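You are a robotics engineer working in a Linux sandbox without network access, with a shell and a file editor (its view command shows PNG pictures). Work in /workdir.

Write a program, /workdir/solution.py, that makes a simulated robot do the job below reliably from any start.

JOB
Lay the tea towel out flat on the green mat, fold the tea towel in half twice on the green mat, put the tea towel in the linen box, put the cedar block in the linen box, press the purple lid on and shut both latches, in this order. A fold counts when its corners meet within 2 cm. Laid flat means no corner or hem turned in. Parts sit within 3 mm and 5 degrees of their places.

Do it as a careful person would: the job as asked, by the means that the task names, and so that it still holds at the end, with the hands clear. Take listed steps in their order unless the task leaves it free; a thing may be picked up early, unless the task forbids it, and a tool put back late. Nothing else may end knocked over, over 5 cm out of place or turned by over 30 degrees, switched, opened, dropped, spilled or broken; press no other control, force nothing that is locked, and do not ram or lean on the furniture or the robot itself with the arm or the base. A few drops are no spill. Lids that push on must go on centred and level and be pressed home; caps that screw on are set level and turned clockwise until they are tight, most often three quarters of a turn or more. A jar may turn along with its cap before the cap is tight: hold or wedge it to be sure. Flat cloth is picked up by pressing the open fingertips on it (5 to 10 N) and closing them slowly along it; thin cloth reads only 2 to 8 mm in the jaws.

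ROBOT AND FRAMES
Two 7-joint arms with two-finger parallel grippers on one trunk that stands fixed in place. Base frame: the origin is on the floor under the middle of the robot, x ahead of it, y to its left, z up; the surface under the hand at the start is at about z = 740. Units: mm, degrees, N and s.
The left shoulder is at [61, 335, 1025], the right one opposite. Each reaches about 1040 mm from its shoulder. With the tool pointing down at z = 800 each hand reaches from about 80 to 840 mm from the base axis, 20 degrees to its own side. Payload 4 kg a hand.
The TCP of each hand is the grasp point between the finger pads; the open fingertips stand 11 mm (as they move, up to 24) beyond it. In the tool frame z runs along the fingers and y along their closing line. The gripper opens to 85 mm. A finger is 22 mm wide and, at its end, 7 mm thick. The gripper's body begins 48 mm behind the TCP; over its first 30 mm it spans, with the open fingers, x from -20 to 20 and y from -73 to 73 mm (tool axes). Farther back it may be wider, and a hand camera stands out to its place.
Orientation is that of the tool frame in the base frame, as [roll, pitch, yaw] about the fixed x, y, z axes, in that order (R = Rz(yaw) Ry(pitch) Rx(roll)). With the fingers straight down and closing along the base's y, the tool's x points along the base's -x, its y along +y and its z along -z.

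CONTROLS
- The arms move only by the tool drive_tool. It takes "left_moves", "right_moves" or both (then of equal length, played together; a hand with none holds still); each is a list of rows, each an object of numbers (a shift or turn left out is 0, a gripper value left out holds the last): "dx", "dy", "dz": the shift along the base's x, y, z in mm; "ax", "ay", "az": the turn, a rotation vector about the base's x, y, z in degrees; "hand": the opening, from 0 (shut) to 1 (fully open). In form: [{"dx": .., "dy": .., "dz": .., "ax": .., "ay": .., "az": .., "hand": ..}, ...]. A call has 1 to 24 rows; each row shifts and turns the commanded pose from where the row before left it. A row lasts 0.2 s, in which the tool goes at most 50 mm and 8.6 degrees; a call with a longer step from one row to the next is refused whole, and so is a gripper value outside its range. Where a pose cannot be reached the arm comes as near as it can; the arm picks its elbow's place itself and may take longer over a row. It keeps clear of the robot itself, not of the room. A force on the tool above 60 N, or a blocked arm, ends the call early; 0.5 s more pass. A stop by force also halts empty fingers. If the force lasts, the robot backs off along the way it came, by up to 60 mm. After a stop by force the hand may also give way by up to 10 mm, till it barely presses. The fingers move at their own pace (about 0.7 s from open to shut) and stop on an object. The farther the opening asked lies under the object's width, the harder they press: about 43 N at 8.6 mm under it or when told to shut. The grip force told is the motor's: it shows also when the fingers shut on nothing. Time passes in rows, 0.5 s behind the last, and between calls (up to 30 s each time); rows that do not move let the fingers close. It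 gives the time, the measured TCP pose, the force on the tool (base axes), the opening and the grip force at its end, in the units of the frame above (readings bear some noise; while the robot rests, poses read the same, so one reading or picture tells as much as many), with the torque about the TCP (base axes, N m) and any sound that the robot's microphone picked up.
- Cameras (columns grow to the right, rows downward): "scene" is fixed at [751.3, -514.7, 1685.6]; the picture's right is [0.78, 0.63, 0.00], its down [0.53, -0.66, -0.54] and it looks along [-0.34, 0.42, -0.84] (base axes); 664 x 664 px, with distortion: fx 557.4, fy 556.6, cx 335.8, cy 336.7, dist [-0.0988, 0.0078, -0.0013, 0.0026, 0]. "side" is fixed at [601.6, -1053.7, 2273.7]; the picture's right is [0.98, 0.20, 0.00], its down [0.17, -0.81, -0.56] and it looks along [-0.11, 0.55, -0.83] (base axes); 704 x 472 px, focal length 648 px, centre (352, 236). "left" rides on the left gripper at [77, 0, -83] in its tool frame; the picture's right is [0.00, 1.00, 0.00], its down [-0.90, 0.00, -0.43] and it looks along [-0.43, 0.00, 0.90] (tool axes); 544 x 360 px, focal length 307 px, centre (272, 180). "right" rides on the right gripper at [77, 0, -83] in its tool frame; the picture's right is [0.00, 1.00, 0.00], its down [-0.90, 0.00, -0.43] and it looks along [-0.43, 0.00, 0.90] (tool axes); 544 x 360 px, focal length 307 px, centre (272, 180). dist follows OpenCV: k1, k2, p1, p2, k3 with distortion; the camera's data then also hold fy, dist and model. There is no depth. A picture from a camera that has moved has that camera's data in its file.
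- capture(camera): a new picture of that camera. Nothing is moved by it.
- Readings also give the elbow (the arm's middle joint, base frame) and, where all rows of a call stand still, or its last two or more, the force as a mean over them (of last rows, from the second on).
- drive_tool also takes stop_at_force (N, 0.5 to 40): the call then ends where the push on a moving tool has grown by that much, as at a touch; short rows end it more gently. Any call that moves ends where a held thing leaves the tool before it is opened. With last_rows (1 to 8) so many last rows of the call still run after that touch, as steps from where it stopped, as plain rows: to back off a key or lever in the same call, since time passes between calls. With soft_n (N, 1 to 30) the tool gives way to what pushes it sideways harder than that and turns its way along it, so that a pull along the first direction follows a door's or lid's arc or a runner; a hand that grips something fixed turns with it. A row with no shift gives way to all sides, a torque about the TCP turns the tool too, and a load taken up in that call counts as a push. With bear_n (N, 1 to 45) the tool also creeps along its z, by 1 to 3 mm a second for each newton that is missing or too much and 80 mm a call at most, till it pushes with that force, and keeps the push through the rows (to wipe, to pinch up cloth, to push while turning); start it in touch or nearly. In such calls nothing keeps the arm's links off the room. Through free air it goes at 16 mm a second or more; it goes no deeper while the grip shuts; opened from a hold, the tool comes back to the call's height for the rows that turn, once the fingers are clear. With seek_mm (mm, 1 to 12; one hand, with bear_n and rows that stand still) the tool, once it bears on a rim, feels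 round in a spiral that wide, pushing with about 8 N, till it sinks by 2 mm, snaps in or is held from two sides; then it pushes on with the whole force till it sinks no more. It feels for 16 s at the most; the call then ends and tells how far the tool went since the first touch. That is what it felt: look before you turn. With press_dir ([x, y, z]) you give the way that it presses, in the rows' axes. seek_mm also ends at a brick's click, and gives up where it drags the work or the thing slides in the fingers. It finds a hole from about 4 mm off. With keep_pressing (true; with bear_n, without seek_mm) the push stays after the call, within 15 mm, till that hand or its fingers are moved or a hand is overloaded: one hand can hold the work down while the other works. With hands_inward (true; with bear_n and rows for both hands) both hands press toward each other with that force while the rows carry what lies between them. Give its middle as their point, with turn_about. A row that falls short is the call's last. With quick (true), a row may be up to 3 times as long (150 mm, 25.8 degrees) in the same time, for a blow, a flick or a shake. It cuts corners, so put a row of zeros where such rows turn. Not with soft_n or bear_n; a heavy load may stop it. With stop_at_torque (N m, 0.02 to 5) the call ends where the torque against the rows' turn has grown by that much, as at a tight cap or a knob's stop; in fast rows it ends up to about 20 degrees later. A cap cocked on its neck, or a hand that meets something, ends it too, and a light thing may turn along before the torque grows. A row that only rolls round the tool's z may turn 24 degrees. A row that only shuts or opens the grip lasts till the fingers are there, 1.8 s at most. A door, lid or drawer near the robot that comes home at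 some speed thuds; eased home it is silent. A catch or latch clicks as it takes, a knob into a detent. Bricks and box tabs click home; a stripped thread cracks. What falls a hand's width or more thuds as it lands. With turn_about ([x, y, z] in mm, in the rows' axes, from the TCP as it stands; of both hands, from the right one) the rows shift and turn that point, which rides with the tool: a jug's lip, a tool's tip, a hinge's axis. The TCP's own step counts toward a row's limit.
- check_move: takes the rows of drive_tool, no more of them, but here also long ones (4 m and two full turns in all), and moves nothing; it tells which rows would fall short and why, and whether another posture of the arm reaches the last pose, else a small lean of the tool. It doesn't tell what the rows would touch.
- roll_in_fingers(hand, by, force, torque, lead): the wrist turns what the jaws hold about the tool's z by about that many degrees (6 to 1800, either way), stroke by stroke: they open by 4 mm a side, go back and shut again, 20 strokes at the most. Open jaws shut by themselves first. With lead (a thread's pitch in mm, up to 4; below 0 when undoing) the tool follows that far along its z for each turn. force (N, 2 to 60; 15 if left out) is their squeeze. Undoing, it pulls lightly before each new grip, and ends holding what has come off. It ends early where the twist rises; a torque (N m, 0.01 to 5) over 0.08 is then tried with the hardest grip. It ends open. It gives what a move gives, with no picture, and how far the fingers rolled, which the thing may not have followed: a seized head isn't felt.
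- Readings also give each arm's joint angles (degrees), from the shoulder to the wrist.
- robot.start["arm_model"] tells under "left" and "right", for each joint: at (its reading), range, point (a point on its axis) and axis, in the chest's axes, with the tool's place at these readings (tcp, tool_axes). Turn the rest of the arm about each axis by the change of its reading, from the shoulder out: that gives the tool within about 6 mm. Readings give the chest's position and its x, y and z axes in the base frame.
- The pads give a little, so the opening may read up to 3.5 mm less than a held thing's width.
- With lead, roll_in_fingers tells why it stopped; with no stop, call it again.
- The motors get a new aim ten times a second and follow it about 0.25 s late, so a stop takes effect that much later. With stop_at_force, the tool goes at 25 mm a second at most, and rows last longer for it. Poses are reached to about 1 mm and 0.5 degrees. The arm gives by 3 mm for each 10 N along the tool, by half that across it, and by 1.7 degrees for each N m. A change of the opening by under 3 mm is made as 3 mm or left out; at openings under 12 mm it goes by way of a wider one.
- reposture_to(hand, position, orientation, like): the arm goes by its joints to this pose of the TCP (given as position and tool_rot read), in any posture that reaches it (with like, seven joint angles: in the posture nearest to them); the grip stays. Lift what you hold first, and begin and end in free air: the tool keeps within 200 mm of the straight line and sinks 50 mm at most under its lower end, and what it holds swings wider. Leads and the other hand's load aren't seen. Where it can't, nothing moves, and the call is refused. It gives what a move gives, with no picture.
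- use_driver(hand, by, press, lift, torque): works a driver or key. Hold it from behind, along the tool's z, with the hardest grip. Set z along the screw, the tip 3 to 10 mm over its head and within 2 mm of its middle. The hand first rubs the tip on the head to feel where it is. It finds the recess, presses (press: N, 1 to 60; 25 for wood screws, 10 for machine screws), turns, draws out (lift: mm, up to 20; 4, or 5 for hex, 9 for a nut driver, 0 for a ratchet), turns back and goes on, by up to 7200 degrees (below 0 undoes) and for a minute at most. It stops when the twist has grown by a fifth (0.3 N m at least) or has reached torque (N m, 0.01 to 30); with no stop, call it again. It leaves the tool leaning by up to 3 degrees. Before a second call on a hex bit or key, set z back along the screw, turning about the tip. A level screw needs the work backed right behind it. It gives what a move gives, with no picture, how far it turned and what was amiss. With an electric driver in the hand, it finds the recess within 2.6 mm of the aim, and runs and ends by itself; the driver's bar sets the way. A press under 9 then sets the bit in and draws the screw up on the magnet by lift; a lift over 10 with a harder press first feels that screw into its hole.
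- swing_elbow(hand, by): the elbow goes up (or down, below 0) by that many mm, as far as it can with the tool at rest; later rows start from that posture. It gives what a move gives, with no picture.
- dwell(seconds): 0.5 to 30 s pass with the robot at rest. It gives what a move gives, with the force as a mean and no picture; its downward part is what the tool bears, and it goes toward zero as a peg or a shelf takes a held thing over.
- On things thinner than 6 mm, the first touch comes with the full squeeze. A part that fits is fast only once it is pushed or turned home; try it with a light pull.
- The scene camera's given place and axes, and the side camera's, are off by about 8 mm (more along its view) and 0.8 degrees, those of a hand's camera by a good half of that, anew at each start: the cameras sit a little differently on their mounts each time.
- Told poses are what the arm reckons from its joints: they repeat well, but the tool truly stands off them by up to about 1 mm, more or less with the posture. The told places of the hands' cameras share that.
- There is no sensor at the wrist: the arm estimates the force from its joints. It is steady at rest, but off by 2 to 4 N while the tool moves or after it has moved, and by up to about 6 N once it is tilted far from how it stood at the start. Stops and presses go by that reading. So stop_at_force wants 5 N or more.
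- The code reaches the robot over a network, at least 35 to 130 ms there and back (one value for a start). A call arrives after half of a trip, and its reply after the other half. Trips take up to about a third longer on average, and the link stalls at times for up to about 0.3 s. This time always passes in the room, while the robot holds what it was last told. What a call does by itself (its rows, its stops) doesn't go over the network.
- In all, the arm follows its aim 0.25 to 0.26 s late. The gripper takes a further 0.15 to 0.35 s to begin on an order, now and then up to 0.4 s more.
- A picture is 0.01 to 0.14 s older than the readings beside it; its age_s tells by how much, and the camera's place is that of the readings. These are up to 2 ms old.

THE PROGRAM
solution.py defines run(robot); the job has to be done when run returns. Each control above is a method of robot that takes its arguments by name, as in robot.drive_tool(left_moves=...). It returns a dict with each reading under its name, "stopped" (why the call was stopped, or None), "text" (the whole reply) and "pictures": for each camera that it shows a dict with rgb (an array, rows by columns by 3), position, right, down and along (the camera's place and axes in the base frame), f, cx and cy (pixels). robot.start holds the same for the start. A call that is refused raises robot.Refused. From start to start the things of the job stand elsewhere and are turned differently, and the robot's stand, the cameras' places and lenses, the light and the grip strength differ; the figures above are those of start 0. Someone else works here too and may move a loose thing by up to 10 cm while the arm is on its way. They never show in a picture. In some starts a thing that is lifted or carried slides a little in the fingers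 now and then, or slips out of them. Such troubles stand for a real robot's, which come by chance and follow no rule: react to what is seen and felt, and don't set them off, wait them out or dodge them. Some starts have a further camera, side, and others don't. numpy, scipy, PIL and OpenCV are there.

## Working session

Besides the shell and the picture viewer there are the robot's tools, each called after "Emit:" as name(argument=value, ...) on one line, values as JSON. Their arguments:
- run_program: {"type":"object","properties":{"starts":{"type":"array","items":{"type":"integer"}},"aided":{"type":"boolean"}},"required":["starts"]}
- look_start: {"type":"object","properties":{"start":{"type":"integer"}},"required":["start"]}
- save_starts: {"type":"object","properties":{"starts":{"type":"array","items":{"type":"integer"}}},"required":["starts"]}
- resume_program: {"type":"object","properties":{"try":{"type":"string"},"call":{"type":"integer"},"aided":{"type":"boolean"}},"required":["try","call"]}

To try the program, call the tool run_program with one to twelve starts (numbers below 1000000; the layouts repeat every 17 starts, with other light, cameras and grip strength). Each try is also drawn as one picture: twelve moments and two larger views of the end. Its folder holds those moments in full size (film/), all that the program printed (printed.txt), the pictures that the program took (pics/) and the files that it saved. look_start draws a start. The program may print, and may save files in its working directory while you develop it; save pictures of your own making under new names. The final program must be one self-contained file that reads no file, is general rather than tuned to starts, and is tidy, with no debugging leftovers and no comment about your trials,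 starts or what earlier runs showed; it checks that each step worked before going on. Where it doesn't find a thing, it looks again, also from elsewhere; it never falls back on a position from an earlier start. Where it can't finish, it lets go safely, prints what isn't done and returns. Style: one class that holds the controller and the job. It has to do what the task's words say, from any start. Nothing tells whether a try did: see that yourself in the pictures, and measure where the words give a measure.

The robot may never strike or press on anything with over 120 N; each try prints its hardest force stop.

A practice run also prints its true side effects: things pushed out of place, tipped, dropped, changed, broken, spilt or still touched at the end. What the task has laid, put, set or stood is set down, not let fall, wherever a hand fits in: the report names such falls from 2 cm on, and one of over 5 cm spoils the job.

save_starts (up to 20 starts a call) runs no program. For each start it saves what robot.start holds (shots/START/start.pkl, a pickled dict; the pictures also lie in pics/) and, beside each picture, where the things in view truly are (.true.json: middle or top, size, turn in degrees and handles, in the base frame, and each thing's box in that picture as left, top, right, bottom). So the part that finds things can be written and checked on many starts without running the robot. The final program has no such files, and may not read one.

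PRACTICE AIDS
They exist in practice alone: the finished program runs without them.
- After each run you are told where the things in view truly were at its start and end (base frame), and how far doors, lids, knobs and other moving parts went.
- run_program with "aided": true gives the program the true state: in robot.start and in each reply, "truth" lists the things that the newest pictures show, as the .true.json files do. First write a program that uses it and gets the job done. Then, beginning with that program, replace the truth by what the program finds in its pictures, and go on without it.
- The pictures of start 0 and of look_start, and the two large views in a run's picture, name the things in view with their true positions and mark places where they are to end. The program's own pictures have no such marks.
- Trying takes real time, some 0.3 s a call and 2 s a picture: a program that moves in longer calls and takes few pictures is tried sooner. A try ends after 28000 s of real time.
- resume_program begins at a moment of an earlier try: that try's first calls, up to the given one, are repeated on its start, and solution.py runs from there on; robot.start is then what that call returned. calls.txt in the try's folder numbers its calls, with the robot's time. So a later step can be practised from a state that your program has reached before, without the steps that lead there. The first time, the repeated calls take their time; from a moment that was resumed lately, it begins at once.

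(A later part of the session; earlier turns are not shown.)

```bash
cd /workdir && cat src/60_things.py src/70_pack.py src/75_lid.py; cat dev/e45.py | head -60
```

```text
    # ---------------------------------------------------------------- seeing the box, the lid and the block

    def patches(self, picture, kind, z, near=None, half=230):
        """The patches of a colour on a level plane, round a place or all over the table, largest first.
        Each has its points, its area, its rectangle, and the tones that lie round it."""
        pitch = 2.0 if near is None else 0.5 if half < 120 else 1.0
        xy = self.grid((580, 0), (440, 720), pitch) if near is None else self.grid(near[:2], (half, half), pitch)
        tone, seen = self.sample(picture, xy, z)
        found = []
        for blob in self.blobs(self.shows(kind, tone) & seen, 3 if near is None else 5):
            gap = cv2.distanceTransform((~blob).astype(np.uint8), cv2.DIST_L2, 3) * pitch
            middle, angle, size = self.rectangle(xy[blob])
            found.append(dict(points=xy[blob], area=blob.sum() * pitch ** 2, middle=middle, angle=angle, size=size,
                              around=tone[(gap > 5) & (gap < 18) & seen], whole=seen[gap < 3].all()))
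        return [patch for patch in found if len(patch['around'])]

    def see_block(self, picture, near=None, half=230, z=TABLE_Z):
        """The block's x, y and heading, or None."""
        for patch in self.patches(picture, 'cedar', z + BLOCK_SIZE[2] * 0.6, near, half):
            warm = np.mean(patch['around'][:, 0] > 0.3)
            if patch['whole'] and 36 < patch['size'][0] < 76 and 800 < patch['area'] < 3300 and warm < 0.06:
                return np.r_[patch['middle'], patch['angle']]
        return None

    def see_lid(self, picture, near=None, half=260):
        """The lid's x, y and heading, roughly and from its outline, or None."""
        for patch in self.patches(picture, 'lid', TABLE_Z + 30, near, half):
            if np.all(np.abs(patch['size'] / LID_SIZE - 1.1) < 0.35) and patch['area'] > 35000:
                return np.r_[patch['middle'], patch['angle']]
        return None

    def lid_outline(self, picture, near):
        """The rays to the edge of the lid-coloured patch that lies at a place."""
        tone = cv2.GaussianBlur(picture['tone'], (0, 0), 1) - self.white[picture['camera']]
        mask = self.shows('lid', tone)
        middle = self.project(picture, np.r_[near[:2], TABLE_Z + 40])[0]
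        blobs = [blob for blob in self.blobs(mask & (picture['free'] > 0)) if blob.sum() > 8000]
        if not blobs:
            return np.zeros((0, 3))
        blob = min(blobs, key=lambda blob: norm(np.argwhere(blob).mean(0)[::-1] - middle))
        edge = max(cv2.findContours(blob.astype(np.uint8), cv2.RETR_EXTERNAL, cv2.CHAIN_APPROX_NONE)[0], key=len)[::3, 0]
        clear = cv2.erode(picture['free'] * ~self.shows('purple', tone), np.ones((9, 9), np.uint8), borderValue=0)
        return self.rays(picture, edge[clear[edge[:, 1], edge[:, 0]] > 0])

    def fit_lid(self, pictures, near):
        """The lid's pose, at the middle of its handle's top, fitted to its outline in pictures from two places."""
        views = [(self.camera_frame(picture)[0], self.lid_outline(picture, near)) for picture in pictures]

        def misses(lid):
            axes, off = tool_axes(lid[3], lid[4:]), []
            for place, rays in views:
                start, ways = (place - lid[:3]) @ axes, rays @ axes
                over = np.array([np.abs(start[:2] + ways[:, :2] * (depth - start[2]) / ways[:, 2:])
                                 for depth in (4, HANDLE_HEIGHT)]) - np.array(LID_SIZE) / 2 + LID_ROUNDING
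                outside = np.linalg.norm(np.maximum(over, 0), axis=2) + np.minimum(over.max(2), 0) - LID_ROUNDING
                off.append(outside.min(0))
            return np.concatenate(off)

        if min(len(rays) for _, rays in views) < 60:
            return None
        lid = np.r_[near[:2], TABLE_Z + 40, near[2], 0, 0]
        for scale in (10, 3, 1):
            lid = least_squares(misses, lid, loss='cauchy', f_scale=scale, x_scale='jac').x
        return lid if np.median(np.abs(misses(lid))) < 3 and norm(lid[4:]) < 40 else None

    def see_handle(self, picture, lid):
        """The lid's pose set right, in its own plane, by where its darker handle shows; None if that doesn't."""
        xy, normal = self.grid(lid[:2], (90, 90), 0.5), tool_axes(lid[3], lid[4:])[:, 2]
        z = lid[2] - (xy - lid[:2]) @ normal[:2] / normal[2]
        tone, seen = self.sample(picture, xy, z)
        mask = self.shows('lid', tone) & seen
        if mask.sum() < 20000:
            return None
        green = cv2.GaussianBlur(tone[..., 1], (0, 0), 1)
        pale, deep = np.percentile(green[mask], [65, 6])
        for blob in self.blobs(mask & (green < pale + 0.45 * min(deep - pale, -0.15)), 7)[:1]:
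            middle, _, size = self.rectangle(xy[blob])
            if np.all(np.abs(size - HANDLE_SIZE) < (16, 9)):
                turn = wrap(heading(np.linalg.eigh(np.cov(xy[blob].T))[1][:, 1]) - lid[3], 180)
                return lid + np.r_[middle - lid[:2], (lid[:2] - middle) @ normal[:2] / normal[2], turn, 0, 0]
        return None

    def see_box(self, picture, near=None, half=230):
        """The box's x, y and heading, from its two open latches, or None."""
        latches = [patch for patch in self.patches(picture, 'purple', LATCH_Z, near, half)
                   if 65 < patch['size'][0] < 118 and patch['size'][1] < 55]
        for one, two in itertools.combinations(latches, 2):
            line = one['middle'] - two['middle']
            across = all(abs(wrap(latch['angle'] - heading(line), 180)) > 65 for latch in (one, two))
            if not across or abs(norm(line) - 2 * LATCH_REACH + 28) > 30:
                continue
            ends = []
            for latch, way in ((one, unit(line)), (two, -unit(line))):
                out, aside = (latch['points'] @ turn2(heading(way))).T
                edge = np.percentile(out, 98)
                ends.append(turn2(heading(way)) @ [edge, np.percentile(aside[out > edge - 14], [3, 97]).mean()])
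            return np.r_[np.mean(ends, 0), wrap(heading(ends[0] - ends[1]), 180)]
        return None

    def look_at(self, hand, place, height, yaw=None):
        """Takes a picture of a place from above, or from as near to that as the hand reaches."""
        yaw = self.bearing(hand, place) + 180 if yaw is None else yaw
        for lower, tilt in ((0, 0), (0, -10), (40, -15), (80, -25), (0, 15), (0, 30), (0, 0)):
            pose = self.view_pose(hand, np.r_[place[:2], TABLE_Z], height - lower, yaw, tilt)
            if self.reaches(hand, pose[:3], pose[4:]):
                break
        self.go({hand: pose}, opening={hand: 0})
        return self.shoot(hand)

    def guesses(self, name, see):
        """Where to look for a thing: where it was last seen, where the fixed cameras show it, and then everywhere."""
        if name in self.places:
            yield self.places[name]
        yield from [place for place in map(see, self.first_pictures) if place is not None][:1]
        self.go({})
        for camera in set(self.robot.start['pictures']) - set(SIDE):
            place = see(self.shoot(camera))
            if place is not None:
                yield place
        for y, x in itertools.product((350, 0, -350), (420, 700)):
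            place = see(self.look_at(self.nearer_hand((x, y)), (x, y), 450))
            if place is not None:
                yield place

    def find(self, name, see, height, yaw=None):
        """Finds a thing and measures its place with a hand's camera."""
        for guess in self.guesses(name, see):
            hand = self.nearer_hand(guess)
            picture = self.look_at(hand, guess, height, yaw and yaw * SIDE[hand])
            place = see(picture, guess)
            if place is None and (guess := see(picture)) is not None:
                place = see(self.look_at(hand, guess, height, yaw and yaw * SIDE[hand]), guess)
            if place is not None:
                self.places[name] = place
                return place
        raise Unfinished(f'the {name} was not found')
    # ---------------------------------------------------------------- the block

    def find_box(self):
        return self.find('box', self.see_box, 370, 90)

    def plan_block(self, block, box):
        """The hand, its poses for taking the block and for setting it down, and the width that it grips.
        Both poses lean alike, across the closing line, so the block comes down as flat as it lay."""
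        for slope, hand in itertools.product(range(0, 42, 3), SIDE):
            for turn, width in ((0, BLOCK_SIZE[1]), (180, BLOCK_SIZE[1]), (90, BLOCK_SIZE[0]), (270, BLOCK_SIZE[0])):
                height = 3 + 11 * math.sin(math.radians(slope))
                poses = [self.at_tip(hand, np.r_[xy, z + height], way + 180, toward(way) * slope, width) for xy, z, way in
                         ((block[:2], TABLE_Z, block[2] + turn), (box[:2], TABLE_Z + 4, self.bearing(hand, box)))]
                if abs(self.winding(hand, block, poses[0][3])) < 100 and all(
                        self.reaches(hand, pose[:3] + [0, 0, dz], pose[4:]) for pose in poses for dz in (0, 110)):
                    return hand, *poses, width
        raise Unfinished('the block is out of reach')

    def take_block(self, box):
        """Picks the block up; returns the plan for it, or None if it is not in the hand."""
        block = self.find('block', self.see_block, 330)
        for _ in range(3):
            hand, take, put, width = self.plan_block(block, box)
            self.go({hand: shifted(take, dz=110)}, opening={hand: width + 32})
            self.travel({hand: self.backed(take, 45)})
            seen = self.see_block(self.shoot(hand), block, 70)
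            if seen is None:
                return None
            moved, block = norm(seen[:2] - block[:2]) + abs(wrap(seen[2] - block[2], 180)) / 2, seen
            if moved < 8:
                break
        self.move({hand: take}, step=20)
        self.grip([hand], 0)
        self.lift([hand], 25, step=20)
        self.trace('block', [hand])
        if abs(self.opening(hand) - width + 2) < 6:
            return hand, put, width
        self.let_go(hand, width + 32)
        return None

    @staticmethod
    def backed(pose, distance):
        """The pose drawn back along the fingers."""
        return shifted(pose, *(-distance * tool_axes(pose[3], pose[4:])[:, 2]))

    def let_go(self, hand, width):
        """Sets down what the hand holds, opens the hand and lifts it clear."""
        if self.opening(hand) > 1:
            self.lift([hand], TABLE_Z + 20 - self.pose(hand)[2], step=5, stop_at_force=6)
        self.grip([hand], width)
        self.travel({hand: self.level(hand)})

    def block_in_box(self, box):
        picture = self.look_at(self.nearer_hand(box), box, 370, SIDE[self.nearer_hand(box)] * 90)
        return any(patch['area'] > 700 and np.all(np.abs((patch['middle'] - box[:2]) @ turn2(box[2])) < (115, 85))
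                   for patch in self.patches(picture, 'cedar', TABLE_Z + 30, box))

    def pack_block(self):
        for _ in range(5):
            box = self.find_box()
            plan = self.take_block(box)
            if plan is None:
                continue
            hand, put, width = plan
            if self.go({hand: shifted(put, dz=110)}, loaded=True) and self.opening(hand) > width / 2:
                self.move({hand: shifted(put, dz=45)}, step=25)
                self.let_go(hand, width + 14)
            if self.block_in_box(box):
                return
        raise Unfinished('the cedar block is not in the box')

    # ---------------------------------------------------------------- the lid

    def find_lid(self):
        for _ in range(3):
            near = self.find('lid', self.see_lid, 450, 90)
            hand = self.nearer_hand(near)
            lid = self.fit_lid([self.look_at(hand, near[:2] + [x, 0], 450, SIDE[hand] * 90) for x in (-60, 70)], near)
            self.say('lid', lid)
            if lid is not None:
                lid[4:] *= norm(lid[4:]) > 3
                return lid
        raise Unfinished('it does not show how the lid lies')

    def lid_grip(self, hand, lid):
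        """The pose of a hand that holds the lid by its handle."""
        yaw = lid[3] + 180 * (abs(self.winding(hand, lid, lid[3])) > 90)
        return self.backed(self.aim(hand, lid[:3], yaw, lid[4:]), finger_length(HANDLE_SIZE[1]) - 3.5)

    def can_hold_lid(self, hand, lid):
        pose = self.lid_grip(hand, lid)
        return all(self.reaches(hand, self.backed(pose, distance)[:3], pose[4:]) for distance in (0, 100))

    def take_lid(self, hand, lid):
        """Grips the lid's handle after a last look from close by; tells whether it is between the fingers."""
        for _ in range(3):
            self.go({hand: self.backed(self.lid_grip(hand, lid), 100)}, opening={hand: 36})
            seen = self.see_handle(self.shoot(hand), lid)
            self.say('handle', seen, lid)
            if seen is None:
                return False
            moved, lid = norm(seen[:2] - lid[:2]), seen
            if moved < 4:
                break
        pose = self.lid_grip(hand, lid)
        self.move({hand: self.backed(pose, 14)}, step=25)
        self.move({hand: self.backed(pose, -25)}, step=3, stop_at_force=5)
        self.grip([hand], 0)
        self.trace('gripped', [hand])
        return self.holds_lid(hand)

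    def holds_lid(self, hand):
        return abs(self.opening(hand) - HANDLE_SIZE[1]) < 5

    def lid_slide(self, hand):
        """How far the held lid sits off the fingers' middle, along the tool's x axis."""
        pose, plane = self.pose(hand), self.grid((60, 0), (32, 30), 0.5)
        points = pose[:3] + np.insert(plane, 2, 20, axis=2) @ tool_axes(pose[3], pose[4:]).T
        green = cv2.GaussianBlur(self.sample(self.shoot(hand), points[..., :2], points[..., 2])[0][..., 1], (0, 0), 1)
        for blob in self.blobs(green < np.percentile(green, [8, 75]).mean(), 9)[:1]:
            return np.percentile(plane[blob][:, 0], 99) - HANDLE_SIZE[0] / 2
        return 0.0

    def carry_lid(self, hand, goal):
        """Sets the gripped lid down at the goal, a level pose of the lid, allowing for any slide in the fingers.
        Where it stays up on a rim, it is tried a little to each side."""
        start, pose = self.pose(hand), self.lid_grip(hand, goal)
        height = max(start[2] + 18 + 100 * math.sin(math.radians(norm(start[4:]))), pose[2] + 26)
        self.lift([hand], 12, step=6)
        self.move({hand: [np.r_[start[:2], height, start[3:]], np.r_[pose[:2], height, pose[3:]], shifted(pose, dz=22)]}, step=25)
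        for offset in ((0, 0), (-3, 0), (3, 0), (0, -3), (0, 3), (-5.5, 0), (5.5, 0)):
            if not self.holds_lid(hand):
                break
            there = shifted(pose, *(toward(pose[3]) * self.lid_slide(hand) + turn2(goal[3]) @ offset))
            self.move({hand: shifted(there, dz=20)})
            self.move({hand: shifted(there, dz=-8)}, step=2, stop_at_force=8)
            self.say('lid down', offset, self.pose(hand)[2] - pose[2])
            if self.pose(hand)[2] < pose[2] + 4.5 or goal[2] < RIM_Z - 10 or offset == (5.5, 0):
                break
            self.move({hand: shifted(there, dz=20)}, step=8)
        self.grip([hand], 42)
        self.lift([hand], 60)

    def measure_box(self):
        """The box's place as the mean of two opposite views, whose errors cancel."""
        for _ in range(3):
            box = self.find_box()
            hand = self.nearer_hand(box)
            views = [self.see_box(self.look_at(hand, box, 310, SIDE[hand] * yaw), box) for yaw in (90, 270)]
            if all(view is not None for view in views) and norm(views[0][:2] - views[1][:2]) < 6:
                return views[0] + np.r_[views[1][:2] - views[0][:2], wrap(views[1][2] - views[0][2], 180)] / 2
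        return box

    def press_lid(self, hand, lid):
        """Presses on the middle of the lid; tells whether that then lies as low as it does when it is home."""
        pose = self.at_tip(hand, lid[:3], self.lid_grip(hand, lid)[3], (0, 0), 0)
        self.go({hand: shifted(pose, dz=60)}, opening={hand: 0})
        self.move({hand: shifted(pose, dz=10)})
        self.drive({hand: [{}] * 12}, bear_n=32, press_dir=[0, 0, -1])
        self.trace('press', [hand])
        height = self.pose(hand)[2] - finger_length(0)
        self.lift([hand], 80)
        return height < LID_HOME_Z + 5.5

    def put_lid_on(self):
        """Brings the lid on to the box and presses it home. A lid that lies where the hand at the box cannot take it
        level goes on to the mat first."""
        box = self.places['box']
        hand = self.nearer_hand(box)
        for _ in range(16):
            lid = self.find_lid()
            level = norm(lid[4:]) < 3
            on_box = level and lid[2] > RIM_Z - 10 and norm(lid[:2] - box[:2]) < 12
            if on_box and self.press_lid(hand, lid):
                return lid
            if on_box or level and lid[2] < TABLE_Z + 30 and self.can_hold_lid(hand, lid):
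                box = self.measure_box()
                carrier, goal = hand, np.r_[box[:2], LID_HOME_Z, box[2], 0, 0]
            else:
                carrier = hand if self.can_hold_lid(hand, lid) else other(hand)
                goal = np.r_[self.on_mat(-10, 10, HANDLE_HEIGHT), self.mat[2], 0, 0]
            if self.take_lid(carrier, lid):
                self.carry_lid(carrier, goal)
                self.places['lid'] = goal[[0, 1, 3]]
            else:
                self.grip([carrier], 42)
        raise Unfinished('the lid is not on the box')

    # ---------------------------------------------------------------- the latches

    def latch_way(self, hand, place, out):
        """Poses along which the side of the shut fingers comes down beside a latch, lifts it by its tip and swings it
        over the lid."""
        arc = [(190, 130), (190, 19), (178, 19), (178, 34), (176, 45), (171, 54), (164, 61), (157, 65), (151, 66)]
        across = toward(wrap(heading(out), 180) - SIDE[hand] * 90)
        for slope in sorted(range(-45, 46, 3), key=lambda slope: abs(slope - 7)):
            way = [self.at_tip(hand, np.r_[place + out * (reach + 11), TABLE_Z + z], wrap(heading(out), 180) + 180, across * slope, 0)
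                   for reach, z in arc]
            if all(self.reaches(hand, pose[:3], pose[4:]) for pose in way):
                return way
        raise Unfinished('a latch is out of reach')

    def see_latch(self, picture, lid, out):
        """How far a latch stands out from the lid's middle, and where along it the fingers have the most room."""
        plane, turn = self.grid((185, 0), (55, 66)), turn2(heading(out))
        tone, _ = self.sample(picture, lid[:2] + plane @ turn.T, LID_HOME_Z + 5)
        reach = max((plane[blob][:, 0].max() for blob in self.blobs(self.shows('purple', tone))[:1]), default=0)
        tone, _ = self.sample(picture, lid[:2] + plane @ turn.T, TABLE_Z + 32)
        clutter = plane[(tone[..., 0] > 0.4) & (plane[..., 0] > 175) & (plane[..., 0] < 222)][:, 1]
        aside = min((0, -18, 18, -33, 33), key=lambda aside: np.sum(np.abs(clutter - aside) < 32) // 40)
        return reach, lid[:2] + turn @ [0, aside]

    def hold_box(self, hand, lid):
        """Leaves a hand pressing on the lid, so that the light box stays in its place; tells whether it does."""
        tip = np.r_[lid[:2] + turn2(wrap(lid[3], 180)) @ [35, SIDE[hand] * 52], LID_HOME_Z - 3]
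        lean = self.least_lean(hand, tip + [0, 0, 90])
        if lean is None:
            raise Unfinished('the box is out of reach')
        pose = self.at_tip(hand, tip, self.bearing(hand, tip) + SIDE[hand] * 315, lean, 0)
        self.go({hand: shifted(pose, dz=60)}, opening=0)
        self.move({hand: shifted(pose, dz=10)})
        self.drive({hand: [{}] * 10}, bear_n=26, press_dir=[0, 0, -1], keep_pressing=True)
        return abs(self.pose(hand)[2] - pose[2]) < 9

    def shut_latch(self, hand, place, out):
        way, inward = self.latch_way(hand, place, out), [*map(float, -out), 0.0]
        self.travel({hand: [self.level(hand), shifted(way[0], dz=50), shifted(way[1], dz=75)]})
        if self.move({hand: way[1]}, step=5, stop_at_force=8):
            self.move({hand: way[2]}, step=3, stop_at_force=6)
            self.drive({hand: [{}] * 4}, bear_n=6, press_dir=inward)
            rise = [self.row(a, a + (b - a) / 4) for a, b in zip(way[2:], way[3:]) for _ in range(4)]
            self.drive({hand: rise}, bear_n=6, press_dir=inward)
            self.trace('risen', [hand])
            self.drive({hand: [{}] * 6}, bear_n=14, press_dir=inward)
            self.trace('pushed', [hand])
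            self.move({hand: shifted(self.pose(hand), *(out * 15), 5)})
        self.travel({hand: self.level(hand)})

    def shut_latches(self, lid):
        hand = self.nearer_hand(lid)
        for _ in range(6):
            picture = self.look_at(hand, lid, 380, SIDE[hand] * 90)
            seen = self.see_handle(picture, np.r_[lid[:2], LID_HOME_Z, lid[3], 0, 0])
            if seen is None:
                lid = self.find_lid()
                continue
            lid = seen
            latches = [(*self.see_latch(picture, lid, out), out) for out in (toward(lid[3]), -toward(lid[3]))]
            self.say('latches', latches[0][0], latches[1][0], latches[0][1] - lid[:2]); self.tl()
            latches = [latch for latch in latches if latch[0] > LATCH_SHUT]
            if not latches:
                return
            if self.hold_box(other(hand), lid):
                for _, place, out in latches:
                    self.shut_latch(hand, place, out)
            self.lift([other(hand)], 60)
        raise Unfinished('the latches are not both shut')
def spread_of(s):
    c = np.array(s.truth['tea towel']['own_corners']); d = np.linalg.norm(c[:, None] - c, axis=2)
    return np.r_[d[0, 1], d[3, 2], d[0, 3], d[1, 2], d.max()]
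def run(robot):
    s = Dev(robot); s.attempts = 24; s.limit = 480; s.variant = int(robot.start['left_position'][0] * 10)
    try:
        s.find_mat(); s.calibrate(); f = s.spread_towel()
        ok = s.fold_ends(f); s.say('STEP F1', ok)
        if not ok: s.put_down()
        t = s.look_at_mat(); s.say('RES1', spread_of(s), *s.rectangle(t['outline']), t['area'])
        if not ok: return
        ok = s.fold_sides(t); s.say('STEP F2', ok)
        if not ok: s.put_down()
        box = s.find_box()
        t = s.look_at_mat(); s.say('RES2', spread_of(s), *s.rectangle(t['outline']), t['area'])
        if not ok: return
        ok = s.pack_towel(t, box); s.say('STEP IN', ok, s.variant % 2)
        if not ok: s.put_down()
        s.look_at('right', box, 330, -90); s.say('RES3', spread_of(s))
        if ok and s.now['time_s'] < 470:
            s.pack_block(); s.look_at('right', box, 330, -90); s.say('RES4', spread_of(s))
            s.shut_latches(s.put_lid_on()); s.go({}); s.tl()
    except Exception:
        import traceback; s.say(traceback.format_exc()[-600:])
```

```bash
cd /workdir && cat dev/sum.sh dev/t_caps.py dev/t_f.py dev/t_corner.py; sh dev/sum.sh 056 420
```

```text
#!/bin/sh
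cd /workdir; for r in $(ls -d runs/$1_start* | sort -t t -k3 -n); do echo "== ${r##*start}: $(grep -E "\] frame|PULL|STEP|\] edge \[|put down|heap|RES|Error|Unfinished:|KIND|LAYER|SHORT|NOTE|CHECK" $r/log.txt | sed -E 's/\[([0-9]+)s [0-9]+r\]/\1/; s/^[0-9]+ frame \[\[.*\]\] dent ([0-9]+)\.[0-9] lack (-?[0-9]+)\.[0-9] bare .* share ([0-9]+).*/d\1 l\2 s\3/; s/^[0-9]+ PULL.*/P/; s/edge \[.*/E/; s/^[0-9]+ KIND /K/; s/heap.*/heap/; s/(RES[0-9] \[[^]]*\]).*/\1/; s/, /,/g; s/STEP //; s/^[0-9]+ (LAYER|RES|SHORT \w+|NOTE .{30})/\1/; s/(SHORT \w+|NOTE .{30}).*/\1/; s/\.[0-9]//g' | tr '\n' '|' | cut -c1-${2:-900})"; done
import sys,re; sys.path.insert(0,'/workdir/dev')
from off import *
# t_caps.py RUN size ncols start:cap ... : look_at_mat from above, other pictures raw
run=sys.argv[1]; size=int(sys.argv[2]); n=int(sys.argv[3]); ims=[]
for a in sys.argv[4:]:
  s,caps=a.split(':'); s=int(s); r=glob.glob(f'runs/{run}_start{s}')[0]; j=job(s)
  for i in map(int,caps.split(',')):
    c=pickle.load(open(f'{r}/c{i:03d}.pkl','rb')); p=dev(j,c); T=tr(c,'tea towel'); H=size*3//4
    if c['tag']=='look_at_mat':
        mid=np.array(j.mat[:2]); half=170
        xy=j.grid(mid,(half,half*4/3),half*2/H); im=draw(j,p,None,745,None,xy).copy()
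        for k,q in enumerate(T['own_corners'] if T else []):
            u=((np.array(q[:2])-xy[0,0])/(half*2/H))[::-1].astype(int); cv2.circle(im,tuple(map(int,u)),2,(255,0,0),-1); cv2.putText(im,str(k),(int(u[0])+3,int(u[1])),0,.35,(255,255,0),1)
    elif c['cam'] in ('scene','side'):
        u,v=project(c,[np.add(T['centre'],[0,0,10]) if T else [j.mat[0],j.mat[1],800]])[0].astype(int); b=np.pad(c['rgb'],((200,200),(200,200),(0,0))); im=b[v+200-105:v+200+105,u+200-140:u+200+140]
    else: im=c['rgb'][:,32:512]
    im=cv2.resize(im,(size,H),interpolation=cv2.INTER_AREA if im.shape[1]>size else cv2.INTER_CUBIC)
    im=np.clip(im*(200/max(1,np.percentile(im,92))),0,255).astype(np.uint8); cv2.putText(im,f"{s}:{i} {c['tag']}",(3,14),0,.45,(255,255,0),1); ims.append(im)
ims+=[ims[0]*0]*(-len(ims)%n)
save('v/a.png',sheet(ims,n))
import sys,re; sys.path.insert(0,'/workdir/dev')
from off import *
# t_f.py RUN starts tags size : captures after STEP FLAT; hand pictures raw, look_at from above (cropped round the towel)
run=sys.argv[1]; starts=[int(v) for v in sys.argv[2].split(',')]; tags=sys.argv[3].split(','); size=int(sys.argv[4]); n=int(sys.argv[5]); ims=[]
after=sys.argv[6] if len(sys.argv)>6 else 'STEP FLAT'
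for s in starts:
    r=glob.glob(f'runs/{run}_start{s}')[0]; j=job(s); txt=open(r+'/log.txt').read()
    if after not in txt: continue
    row=[]
    for m in re.finditer(r'cap (\d+) (\w+) (\w+)',txt[txt.index(after):]):
        i=int(m.group(1))
        if m.group(3) not in tags: continue
        c=pickle.load(open(f'{r}/c{i:03d}.pkl','rb')); p=dev(j,c); T=tr(c,'tea towel'); H=size*3//4
        if c['tag'].startswith('look_at') and T:
            mid=np.array(T['centre'][:2]); half=max(110,np.abs(np.array(T['own_corners'])[:,:2]-mid).max(0)@[0,.75]+15,np.abs(np.array(T['own_corners'])[:,0]-mid[0]).max()+15)
            xy=j.grid(mid,(half,half*4/3),half*2/H); im=draw(j,p,None,747,None,xy).copy()
            for k,q in enumerate(T['own_corners']):
                u=((np.array(q[:2])-xy[0,0])/(half*2/H))[::-1].astype(int); cv2.circle(im,tuple(map(int,u)),2,(255,0,0),-1); cv2.putText(im,str(k),(int(u[0])+3,int(u[1])),0,.35,(255,255,0),1)
        elif c['cam'] in ('scene','side'):
            u,v=project(c,[np.add(T['centre'],[0,0,20]) if T else [j.mat[0],j.mat[1],830]])[0].astype(int); a=np.pad(c['rgb'],((200,200),(200,200),(0,0))); im=a[v+200-81:v+200+81,u+200-108:u+200+108]
        else: im=c['rgb'][:,32:512]
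        im=cv2.resize(im,(size,H),interpolation=cv2.INTER_AREA if im.shape[1]>size else cv2.INTER_CUBIC)
        im=np.clip(im*(190/np.percentile(im,92)),0,255).astype(np.uint8); cv2.putText(im,f"{s}:{i} {c['tag']}",(3,14),0,.45,(255,255,0),1); row.append(im)
    if row: ims+=row+[row[0]*0]*(-len(row)%n)
save('v/a.png',sheet(ims,n))
import sys,re; sys.path.insert(0,'/workdir/dev')
from off import *
# t_corner.py RUN corner lastcap starts... : the corner in every hand picture that shows it
run=sys.argv[1]; k=int(sys.argv[2]); last=int(sys.argv[3]); rows=[]; N=11
for s in map(int,sys.argv[4:]):
    r=f'runs/{run}_start{s}'; j=job(s); row=[]
    for i in range(9,last+1):
        c=pickle.load(open(f'{r}/c{i:03d}.pkl','rb')); T=tr(c,'tea towel')
        if not T: continue
        p=dev(j,c); q=np.array(T['own_corners'][k],float); u=j.project(p,q)[0]; h,w=c['rgb'].shape[:2]
        if not(0<u[0]<w and 0<u[1]<h) or c['cam']=='scene': continue
        a=int(40*c['f']/np.linalg.norm(q-c['position'])); im=cv2.getRectSubPix(c['rgb'],(2*a,2*a),tuple(map(float,u))); im=cv2.resize(im,(130,130),interpolation=cv2.INTER_CUBIC)
        im=np.clip(im*(215/max(1,np.percentile(im,95))),0,255).astype(np.uint8); cv2.circle(im,(65,65),1,(255,0,0),-1); cv2.putText(im,f"{s}:{i} {c['tag'][:6]} h{int(q[2]-744)}",(2,11),0,.36,(255,255,0),1); row.append(im)
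    row=row[:N]; rows+=row+[row[0]*0]*(N-len(row))
save('v/a.png',sheet(rows,N))
== 1: 18 heap|d16 l52 s80|K3|d3 l3 s102|168 FLAT|212 F1 True|RES1 [4,5]|214 CHECK [282,202] 98|240 F2 True|RES2 [4,10,19,10,19]|244 CHECK [203,141] 97|SHORT right|SHORT right|SHORT right|SHORT right|SHORT left|SHORT right|SHORT left|SHORT right|LAYER LEFT ['right'] [0]|SHORT right|SHORT right|SHORT left|SHORT right|SHORT left|SHORT right|SHORT left|SHORT right|SHORT left|SHORT right|284 IN False|284 put down ['left','right
== 3: 17 heap|d13 l56 s80|K3|d7 l15 s98|K3|d0 l3 s101|205 FLAT|249 F1 True|RES1 [9,15]|252 CHECK [281,202] 99|SHORT left|SHORT right|285 F2 True|RES2 [34,8,30,22,34]|288 CHECK [204,149] 92|288 CHECK [204,149] 92|499 put down ['right']|<run_path>.Unfinished: the tea towel is not laid flat|
== 4: 17 heap|99 put down ['left']|184 put down ['right']|266 put down ['left']|d13 l48 s84|K3|d5 l10 s100|P|<run_path>.Unfinished: the tea towel is not laid flat|
== 6: 20 heap|d8 l53 s83|K3|d6 l7 s101|P|d5 l0 s102|214 FLAT|258 F1 True|RES1 [3,5]|261 CHECK [286,202] 97|296 F2 True|RES2 [3,9,13,22,22]|300 CHECK [206,148] 95|SHORT left|SHORT right|SHORT left|SHORT right|SHORT left|SHORT right|LAYER LEFT ['left','right'] [0,0]|SHORT left|SHORT right|SHORT right|SHORT left|SHORT right|SHORT left|SHORT right|LAYER LEFT ['left','right'] [0,0]|SHORT left|SHORT right|SHORT left|SHORT right|
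== 10: 17 heap|d10 l67 s82|K3|d8 l6 s99|K3|d5 l5 s100|217 FLAT|274 F1 True|RES1 [6,8]|276 CHECK [283,202] 98|300 F2 True|RES2 [26,9,37,19,37]|304 CHECK [205,149] 93|304 CHECK [205,149] 93|d15 l54 s80|K3|<run_path>.Unfinished: the tea towel is not laid flat|
== 11: 16 heap|d29 l47 s83|K3|d16 l19 s93|K3|d8 l5 s102|K3|d25 l36 s87|K3|d11 l23 s101|K3|d13 l35 s86|K3|d31 l60 s87|NOTE stopped in row 7 (right hand):|NOTE stopped in row 2 (right hand):|<run_path>.Unfinished: the tea towel is not laid flat|
== 13: 30 heap|122 put down ['left']|NOTE stopped in row 14 (left hand):|315 put down ['right']|<run_path>.Unfinished: the tea towel is not laid flat|
== 15: 18 heap|64 put down ['left']|NOTE stopped in row 3 (right hand):|NOTE stopped in row 2 (right hand):|NOTE stopped in row 2 (right hand):|SHORT right|SHORT right|NOTE stopped in row 3 (right hand):|SHORT right|167 put down ['left']|SHORT right|d17 l66 s84|K3|<run_path>.Unfinished: the tea towel is not laid flat|
== 16: 29 heap|d7 l52 s83|K3|d5 l1 s101|188 FLAT|227 F1 True|RES1 [4,4]|230 CHECK [285,203] 98|259 F2 True|RES2 [3,8,13,18,18]|263 CHECK [205,142] 98|309 IN True|316 CHECK stripes 3489 3420 [147,43]|RES3 [52,16,54,36,54]|
== 56: 15 heap|d7 l60 s80|K3|d8 l1 s101|K3|d8 l17 s99|K3|d8 l6 s101|K3|d5 l13 s99|P|d3 l8 s100|322 FLAT|SHORT right|SHORT right|368 F1 True|RES1 [8,15]|372 CHECK [284,202] 97|396 F2 True|RES2 [161,4,8,156,161]|400 CHECK [207,156] 86|400 CHECK [207,156] 86|<run_path>.Unfinished: the tea towel is not laid flat|
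== 68: 14 heap|d17 l43 s83|K3|d3 l13 s100|P|d5 l10 s102|K3|d10 l2 s101|K3|d3 l11 s101|P|d3 l6 s102|293 FLAT|338 F1 True|RES1 [4,26]|341 CHECK [281,203] 97|364 F2 True|RES2 [2,21,8,21,21]|367 CHECK [203,143] 97|SHORT left|SHORT right|SHORT left|SHORT left|SHORT right|LAYER LEFT ['right'] [0]|SHORT right|SHORT right|LAYER LEFT ['right'] [2]|SHORT right|SHORT right|SHORT right|LAYER LEFT ['right'] [1]|SHORT right|422 IN False|
== 82: 14 heap|d22 l34 s93|K3|d9 l0 s102|K3|d8 l-0 s101|K3|d8 l4 s101|K3|d8 l3 s102|K3|d9 l4 s102|K3|d9 l0 s103|NOTE stopped in row 2 (left hand): |<run_path>.Unfinished: the tea towel is not laid flat|
```

```bash
cd /workdir && grep -A30 "RES2" runs/056_start16/log.txt | cut -c1-330; grep -B1 "RES2" runs/056_start16/log.txt | cut -c1-300
```

```text
[263s 782r] RES2 [3.0, 8.8, 13.3, 18.8, 18.8]
[263s 782r] CHECK [205.4, 142.9] 98.1
[269s 789r] cap 31 right look_at [[303,111,746],[305,110,744],[313,110,761],[305,113,759]] 0.3 761.0
[276s 796r] unwind right [162.8, -26.9, 95.4, 114.4, 35.7, 61.3, -83.3] [45.657178001122105, 25, 0, 100, 0, 70, np.float64(-46.52523525209867)]
[282s 801r] unwound [44.3, 13.0, -0.9, 106.4, 0.4, 60.6, -46.2]
[283s 803r] cap 32 left look_close [[303,111,746],[305,110,744],[313,110,761],[305,113,759]] 0.3 761.0
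[283s 804r] side left [418.3, -88.8] [415.8, -88.2]
[283s 805r] cap 33 right look_close [[303,111,746],[305,110,744],[313,110,761],[305,113,759]] 0.3 761.0
[283s 805r] side right [321.5, -87.3] [319.5, -86.3]
[291s 843r] swept L [425,-54,771,179,-22,10] z=771.1 F=[0.7,-4.8,7.6] w=2.9 g=12 j=[47,63,12,57,-17,83,-32] R [318,-51,770,-181,6,10] z=770.3 F=[0.6,-4.2,11.2] w=6.1 g=21 j=[41,33,-4,130,4,5,-50] 
[293s 862r] cap 34 left layer_left [[299,112,746],[303,111,744],[305,105,761],[299,112,759]] 0.2 831.0
[293s 862r] covered left 0.0 100.0
[293s 865r] cap 35 right layer_left [[299,112,746],[303,111,744],[305,105,761],[299,112,759]] 0.2 831.0
[293s 865r] covered right 0.0 100.0
[296s 892r] cap 36 scene up [[271,37,842],[311,35,819],[299,60,847],[280,62,843]] 0.1 1029.0
[296s 892r] up L [427,36,1023,179,-22,0] z=1023.3 F=[-1.4,-1.5,-0.7] w=2.3 g=11 j=[37,37,11,61,-16,101,-26] R [318,38,1024,-181,6,0] z=1023.7 F=[1.3,0.7,-1.3] w=4.1 g=36 j=[58,18,0,89,5,69,-60] 
[300s 941r] cap 37 scene over [[368,-425,844],[374,-382,819],[346,-397,846],[345,-413,844]] 0.1 1029.0
[300s 941r] over L [370,-267,1021,270,0,-22] z=1021.2 F=[1.2,-0.2,-0.4] w=2.3 g=11 j=[69,39,25,61,-31,67,-132] R [371,-376,1024,-91,0,6] z=1024.1 F=[0.4,-0.1,-0.2] w=4.1 g=36 j=[13,2,29,108,-7,70,108] 
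[306s 995r] in L [539,-266,786,270,0,-22] z=785.8 F=[0.4,-0.3,-1.5] w=2.3 g=11 j=[51,67,19,45,-40,58,-117] R [540,-375,787,-90,0,6] z=786.7 F=[-1.1,-0.9,1.2] w=4.1 g=36 j=[3,43,20,98,-27,44,122] 
[306s 999r] cap 38 scene in [[432,-390,744],[382,-376,744],[391,-389,780],[395,-405,782]] 0.2 792.0
[309s 1022r] STEP IN True
[315s 1032r] cap 39 right look_at [[432,-390,745],[382,-375,744],[389,-390,776],[394,-404,782]] 0.3 782.0
[316s 1034r] cap 40 right look_at [[432,-390,745],[382,-375,744],[389,-390,776],[394,-404,782]] 0.3 782.0
[316s 1034r] CHECK stripes 3489 3420 [147.8, 43.5]
[316s 1034r] RES3 [52.2, 16.0, 54.9, 36.0, 54.9]
[263s 781r] cap 30 left look_at_mat [[303,111,746],[305,110,744],[313,110,761],[305,113,759]] 0.3 761.0
[263s 782r] RES2 [3.0, 8.8, 13.3, 18.8, 18.8]
```

```bash
cd /workdir && for s in 1 3 6 10 16 56 68; do echo == $s; grep -B12 "RES2" runs/056_start$s/log.txt | grep -E "cap .*(sprung|look_at_mat)|swept" | cut -c1-260;  grep -B1 "RES1" runs/056_start$s/log.txt | head -1 | cut -c1-200; done; sh dev/sum.sh 055 600; diff <(sed -n '/def stroke_hem/,/^$/p' src_055/*.py) /dev/null
```

```text
== 1
[229s 687r] swept L [543,101,769,90,-5,0] z=768.8 F=[4.2,1.8,8.3] w=3.7 g=16 j=[7,55,-30,80,26,55,46] R [542,-48,768,-270,-5,0] z=767.9 F=[3.3,-0.3,6.4] w=3.7 g=41 j=[50,59,43,76,-43,65,-90] 
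[238s 734r] cap 29 scene sprung [[304,112,745],[303,108,744],[304,108,749],[298,99,750]] 0.3 759.0
[244s 742r] cap 30 left look_at_mat [[304,112,745],[303,108,744],[304,107,754],[303,97,757]] 0.3 761.0
[292s 917r] cap 36 left look_at_mat [[302,111,745],[303,107,744],[290,85,755],[293,88,755]] 0.2 777.0
[214s 646r] cap 24 left look_at_mat [[301,112,744],[303,108,744],[576,108,751],[575,113,752]] 0.5 755.0
== 3
[273s 797r] swept L [493,52,769,90,-5,0] z=768.9 F=[3.4,-0.3,8.8] w=3.2 g=24 j=[-2,76,-77,85,69,79,11] R [494,-98,769,-270,-5,0] z=769.2 F=[0.6,0.7,8.9] w=3.8 g=25 j=[48,51,36,92,-37,54,-86] 
[283s 880r] cap 33 scene sprung [[231,56,744],[244,41,764],[253,54,745],[261,53,746]] 0.3 772.0
[288s 892r] cap 34 left look_at_mat [[231,56,744],[255,45,766],[253,54,745],[261,53,746]] 0.3 772.0
[252s 755r] cap 28 left look_at_mat [[527,61,753],[526,58,744],[250,61,744],[256,59,758]] 0.5 758.0
== 6
[284s 834r] swept L [496,52,769,90,-5,0] z=769.0 F=[1.1,-0.7,8.8] w=6.0 g=9 j=[15,52,-27,85,23,52,40] R [497,-96,768,-270,-5,0] z=768.5 F=[2.6,-1.4,6.7] w=10.8 g=35 j=[33,47,12,91,-16,47,-103] 
[294s 912r] cap 30 scene sprung [[254,57,745],[256,59,744],[243,59,764],[245,54,756]] 0.3 766.0
[300s 930r] cap 31 left look_at_mat [[254,57,745],[256,59,744],[242,60,762],[246,54,756]] 0.3 766.0
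[338s 1024r] swept L [363,-90,784,179,-22,10] z=784.3 F=[-1.2,-0.1,0.0] w=0.0 g=30 j=[65,64,39,62,-40,89,-25] R [258,-75,800,-182,6,15] z=799.9 F=[-2.6,0.0,-2.6] w=0.0 g=30 j=[175,-51,105,145,97,45,-145] 
[349s 1038r] cap 35 left look_at_mat [[254,57,745],[256,59,744],[242,60,762],[246,54,756]] 0.3 765.0
[397s 1103r] swept L [364,-88,785,179,-22,10] z=784.6 F=[-2.0,-0.9,-0.4] w=0.0 g=28 j=[55,60,16,62,-21,82,-36] R [259,-74,801,-182,6,15] z=801.2 F=[-1.5,-0.9,-2.2] w=0.0 g=30 j=[174,-72,86,145,92,73,-144] 
[409s 1116r] cap 39 left look_at_mat [[254,57,745],[256,59,744],[242,60,762],[246,54,756]] 0.3 765.0
[468s 1196r] cap 44 left look_at_mat [[253,56,745],[255,58,744],[240,58,762],[244,53,756]] 0.3 765.0
[261s 784r] cap 25 left look_at_mat [[253,59,745],[256,60,744],[532,56,744],[527,57,746]] 0.5 757.0
== 10
[289s 860r] swept L [491,50,769,90,-5,-1] z=768.8 F=[3.2,3.7,7.1] w=6.0 g=10 j=[23,49,-12,86,8,48,51] R [490,-97,769,-270,-5,1] z=768.6 F=[2.6,-2.3,10.2] w=4.5 g=26 j=[57,57,54,93,-53,63,-74] 
[298s 936r] cap 33 scene sprung [[222,58,743],[247,54,750],[250,55,744],[259,56,746]] 0.3 767.0
[304s 949r] cap 34 left look_at_mat [[222,58,747],[243,54,762],[250,55,744],[259,56,748]] 0.3 767.0
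[276s 806r] cap 28 left look_at_mat [[528,62,751],[525,57,748],[248,58,747],[253,62,752]] 0.5 756.0
== 16
[244s 717r] swept L [543,102,769,90,-5,0] z=768.7 F=[3.7,-1.2,7.7] w=6.1 g=18 j=[6,55,-32,81,29,56,44] R [543,-47,768,-270,-5,0] z=767.9 F=[2.8,0.8,6.7] w=5.2 g=26 j=[54,63,54,76,-52,71,-84] 
[257s 773r] cap 29 scene sprung [[303,111,746],[305,110,744],[309,111,753],[302,115,751]] 0.3 759.0
[263s 781r] cap 30 left look_at_mat [[303,111,746],[305,110,744],[313,110,761],[305,113,759]] 0.3 761.0
[230s 684r] cap 24 left look_at_mat [[301,111,745],[305,110,744],[578,108,744],[577,112,745]] 0.5 755.0
== 56
[385s 1083r] swept L [595,100,768,90,-5,-1] z=768.3 F=[4.7,-0.1,7.8] w=10.5 g=23 j=[9,59,-27,68,23,61,52] R [596,-48,769,-270,-5,0] z=768.8 F=[5.5,0.4,8.0] w=3.2 g=10 j=[34,59,18,63,-20,64,-104] 
[394s 1119r] cap 42 scene sprung [[353,116,744],[466,15,790],[355,110,744],[359,111,745]] 0.3 790.0
[400s 1127r] cap 43 left look_at_mat [[352,116,746],[470,14,789],[355,110,745],[359,111,746]] 0.3 789.0
[372s 1052r] cap 37 left look_at_mat [[631,111,758],[629,106,752],[353,110,746],[363,104,756]] 0.5 758.0
== 68
[353s 1033r] swept L [492,52,769,91,-5,-1] z=769.0 F=[1.4,5.1,9.5] w=3.2 g=22 j=[22,49,-14,86,10,48,49] R [492,-96,768,-270,-5,0] z=768.1 F=[3.3,-4.2,11.0] w=4.1 g=22 j=[50,52,41,92,-41,56,-82] 
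[362s 1067r] cap 39 scene sprung [[251,60,745],[251,58,744],[253,49,752],[245,54,745]] 0.3 762.0
[367s 1074r] cap 40 left look_at_mat [[251,60,745],[251,58,744],[258,49,762],[245,54,746]] 0.3 762.0
[417s 1191r] swept R [269,-81,793,-181,6,12] z=792.7 F=[-0.3,0.8,0.8] w=1.5 g=22 j=[174,-67,92,142,92,67,-140] 
[434s 1268r] cap 47 left look_at_mat [[289,-6,747],[290,-4,745],[294,4,755],[295,-9,749]] 0.2 801.0
[341s 998r] cap 34 left look_at_mat [[248,59,749],[251,57,747],[528,59,744],[508,56,761]] 0.5 761.0
== 59: 0 slip 7|14 heap|112 put down ['left']|120 E|175 E|220 E|286 E|332 E|377 E|<run_path>.Unfinished: the tea towel is not laid flat|
== 60: 0 slip 7|16 heap|d29 l59 s81|NOTE stopped in row 7 (right hand):|K2|d9 l44 s93|K0|d3 l33 s95|K1|d6 l28 s96|K2|d1 l10 s102|P|d1 l7 s103|300 FLAT|340 F1 True|RES1 [1,7,271,278,278]|382 F2 True|RES2 [1,0,7,6,7]|430 IN True|RES3 [58,21,22,65,65]|
== 61: 0 slip 0|16 heap|102 put down ['left']|d16 l39 s89|K1|d3 l14 s100|P|d3 l15 s102|K2|d4 l6 s102|342 FLAT|387 F1 True|RES1 [5,7,273,272,277]|421 F2 True|RES2 [4,9,5,4,9]|466 IN True|RES3 [26,5,5,27,32]|
== 62: 0 slip 0|27 heap|d39 l35 s89|K2|d55 l63 s85|K0|d9 l26 s97|K1|d10 l23 s94|K2|d3 l14 s99|P|d3 l8 s101|K0|d7 l17 s99|K1|<run_path>.Unfinished: the tea towel is not laid flat|
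== 63: 0 slip 7|15 heap|d38 l41 s93|K0|d2 l36 s94|K1|d6 l16 s97|P|d3 l22 s100|K2|d1 l2 s102|290 FLAT|339 F1 True|RES1 [3,10,271,278,281]|374 F2 True|RES2 [17,2,5,14,17]|422 IN True|RES3 [24,16,4,11,24]|
== 64: 0 slip 0|17 heap|d68 l43 s84|K1|d15 l33 s88|K2|d6 l11 s100|P|d3 l4 s101|241 FLAT|275 F1 True|RES1 [4,1,270,275,275]|310 F2 True|RES2 [7,2,10,7,10]|355 IN True|RES3 [16,11,12,4,17]|
== 65: 0 slip 0|27 heap|d55 l34 s90|K1|d7 l14 s99|K2|d3 l13 s99|P|d7 l5 s102|K0|d8 l23 s99|K1|d9 l22 s98|K2|d2 l17 s101|P|d2 l12 s102|K0|<run_path>.Unfinished: the tea towel is not laid flat|
== 66: 0 slip 0|16 heap|70 put down ['left']|212 E|270 E|319 E|NOTE stopped in row 13 (left hand):|352 put down ['right']|416 put down ['left']|<run_path>.Unfinished: the tea towel is not laid flat|
== 67: 0 slip 7|28 heap|d39 l23 s94|K2|d1 l7 s102|P|d2 l5 s102|224 FLAT|267 F1 True|RES1 [2,9,268,275,277]|298 F2 True|RES2 [36,6,2,38,38]|344 IN True|RES3 [41,5,7,32,41]|
== 69: 0 slip 7|17 heap|91 put down ['left']|100 E|d49 l30 s90|K2|d3 l75 s87|K0|d3 l32 s95|K1|d3 l14 s101|P|d0 l25 s100|K2|d5 l15 s102|P|d5 l27 s100|K0|d8 l30 s99|K1|<run_path>.Unfinished: the tea towel is not laid flat|
1,12d0
<     def stroke_hem(self, outward, height, behind):
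<         """Lets go of an edge that has been turned over in the sweep, so that it springs open, and strokes it flat."""
<         tips = {hand: self.fingertips(hand)[:2] for hand in SIDE}
<         self.grip(SIDE, 72)
<         self.lift(SIDE, 45, step=20)
<         self.peek('sprung')
<         ways = {hand: [self.holding(hand, np.r_[tip + outward * on, MAT_Z + height + z], self.pose(hand)[3])
<                        for on, z in ((-behind, 40), (-behind, 1), (20, 1), (48, 0))] for hand, tip in tips.items()}
<         self.move({hand: way[0] for hand, way in ways.items()}, opening=0, settle=3)
<         self.move({hand: way[1:] for hand, way in ways.items()}, step=9)
<         self.move({hand: self.above(hand, self.pose(hand), 110) for hand in SIDE}, step=30)
< 
```

```bash
cd /workdir && python3 dev/t_caps.py 056 300 5 16:30,36,37,38,40 1:24,29,30 3:28,33,34 6:25,30,31 10:28,33,34 56:37,42,43 
```

```text
(no output)
```

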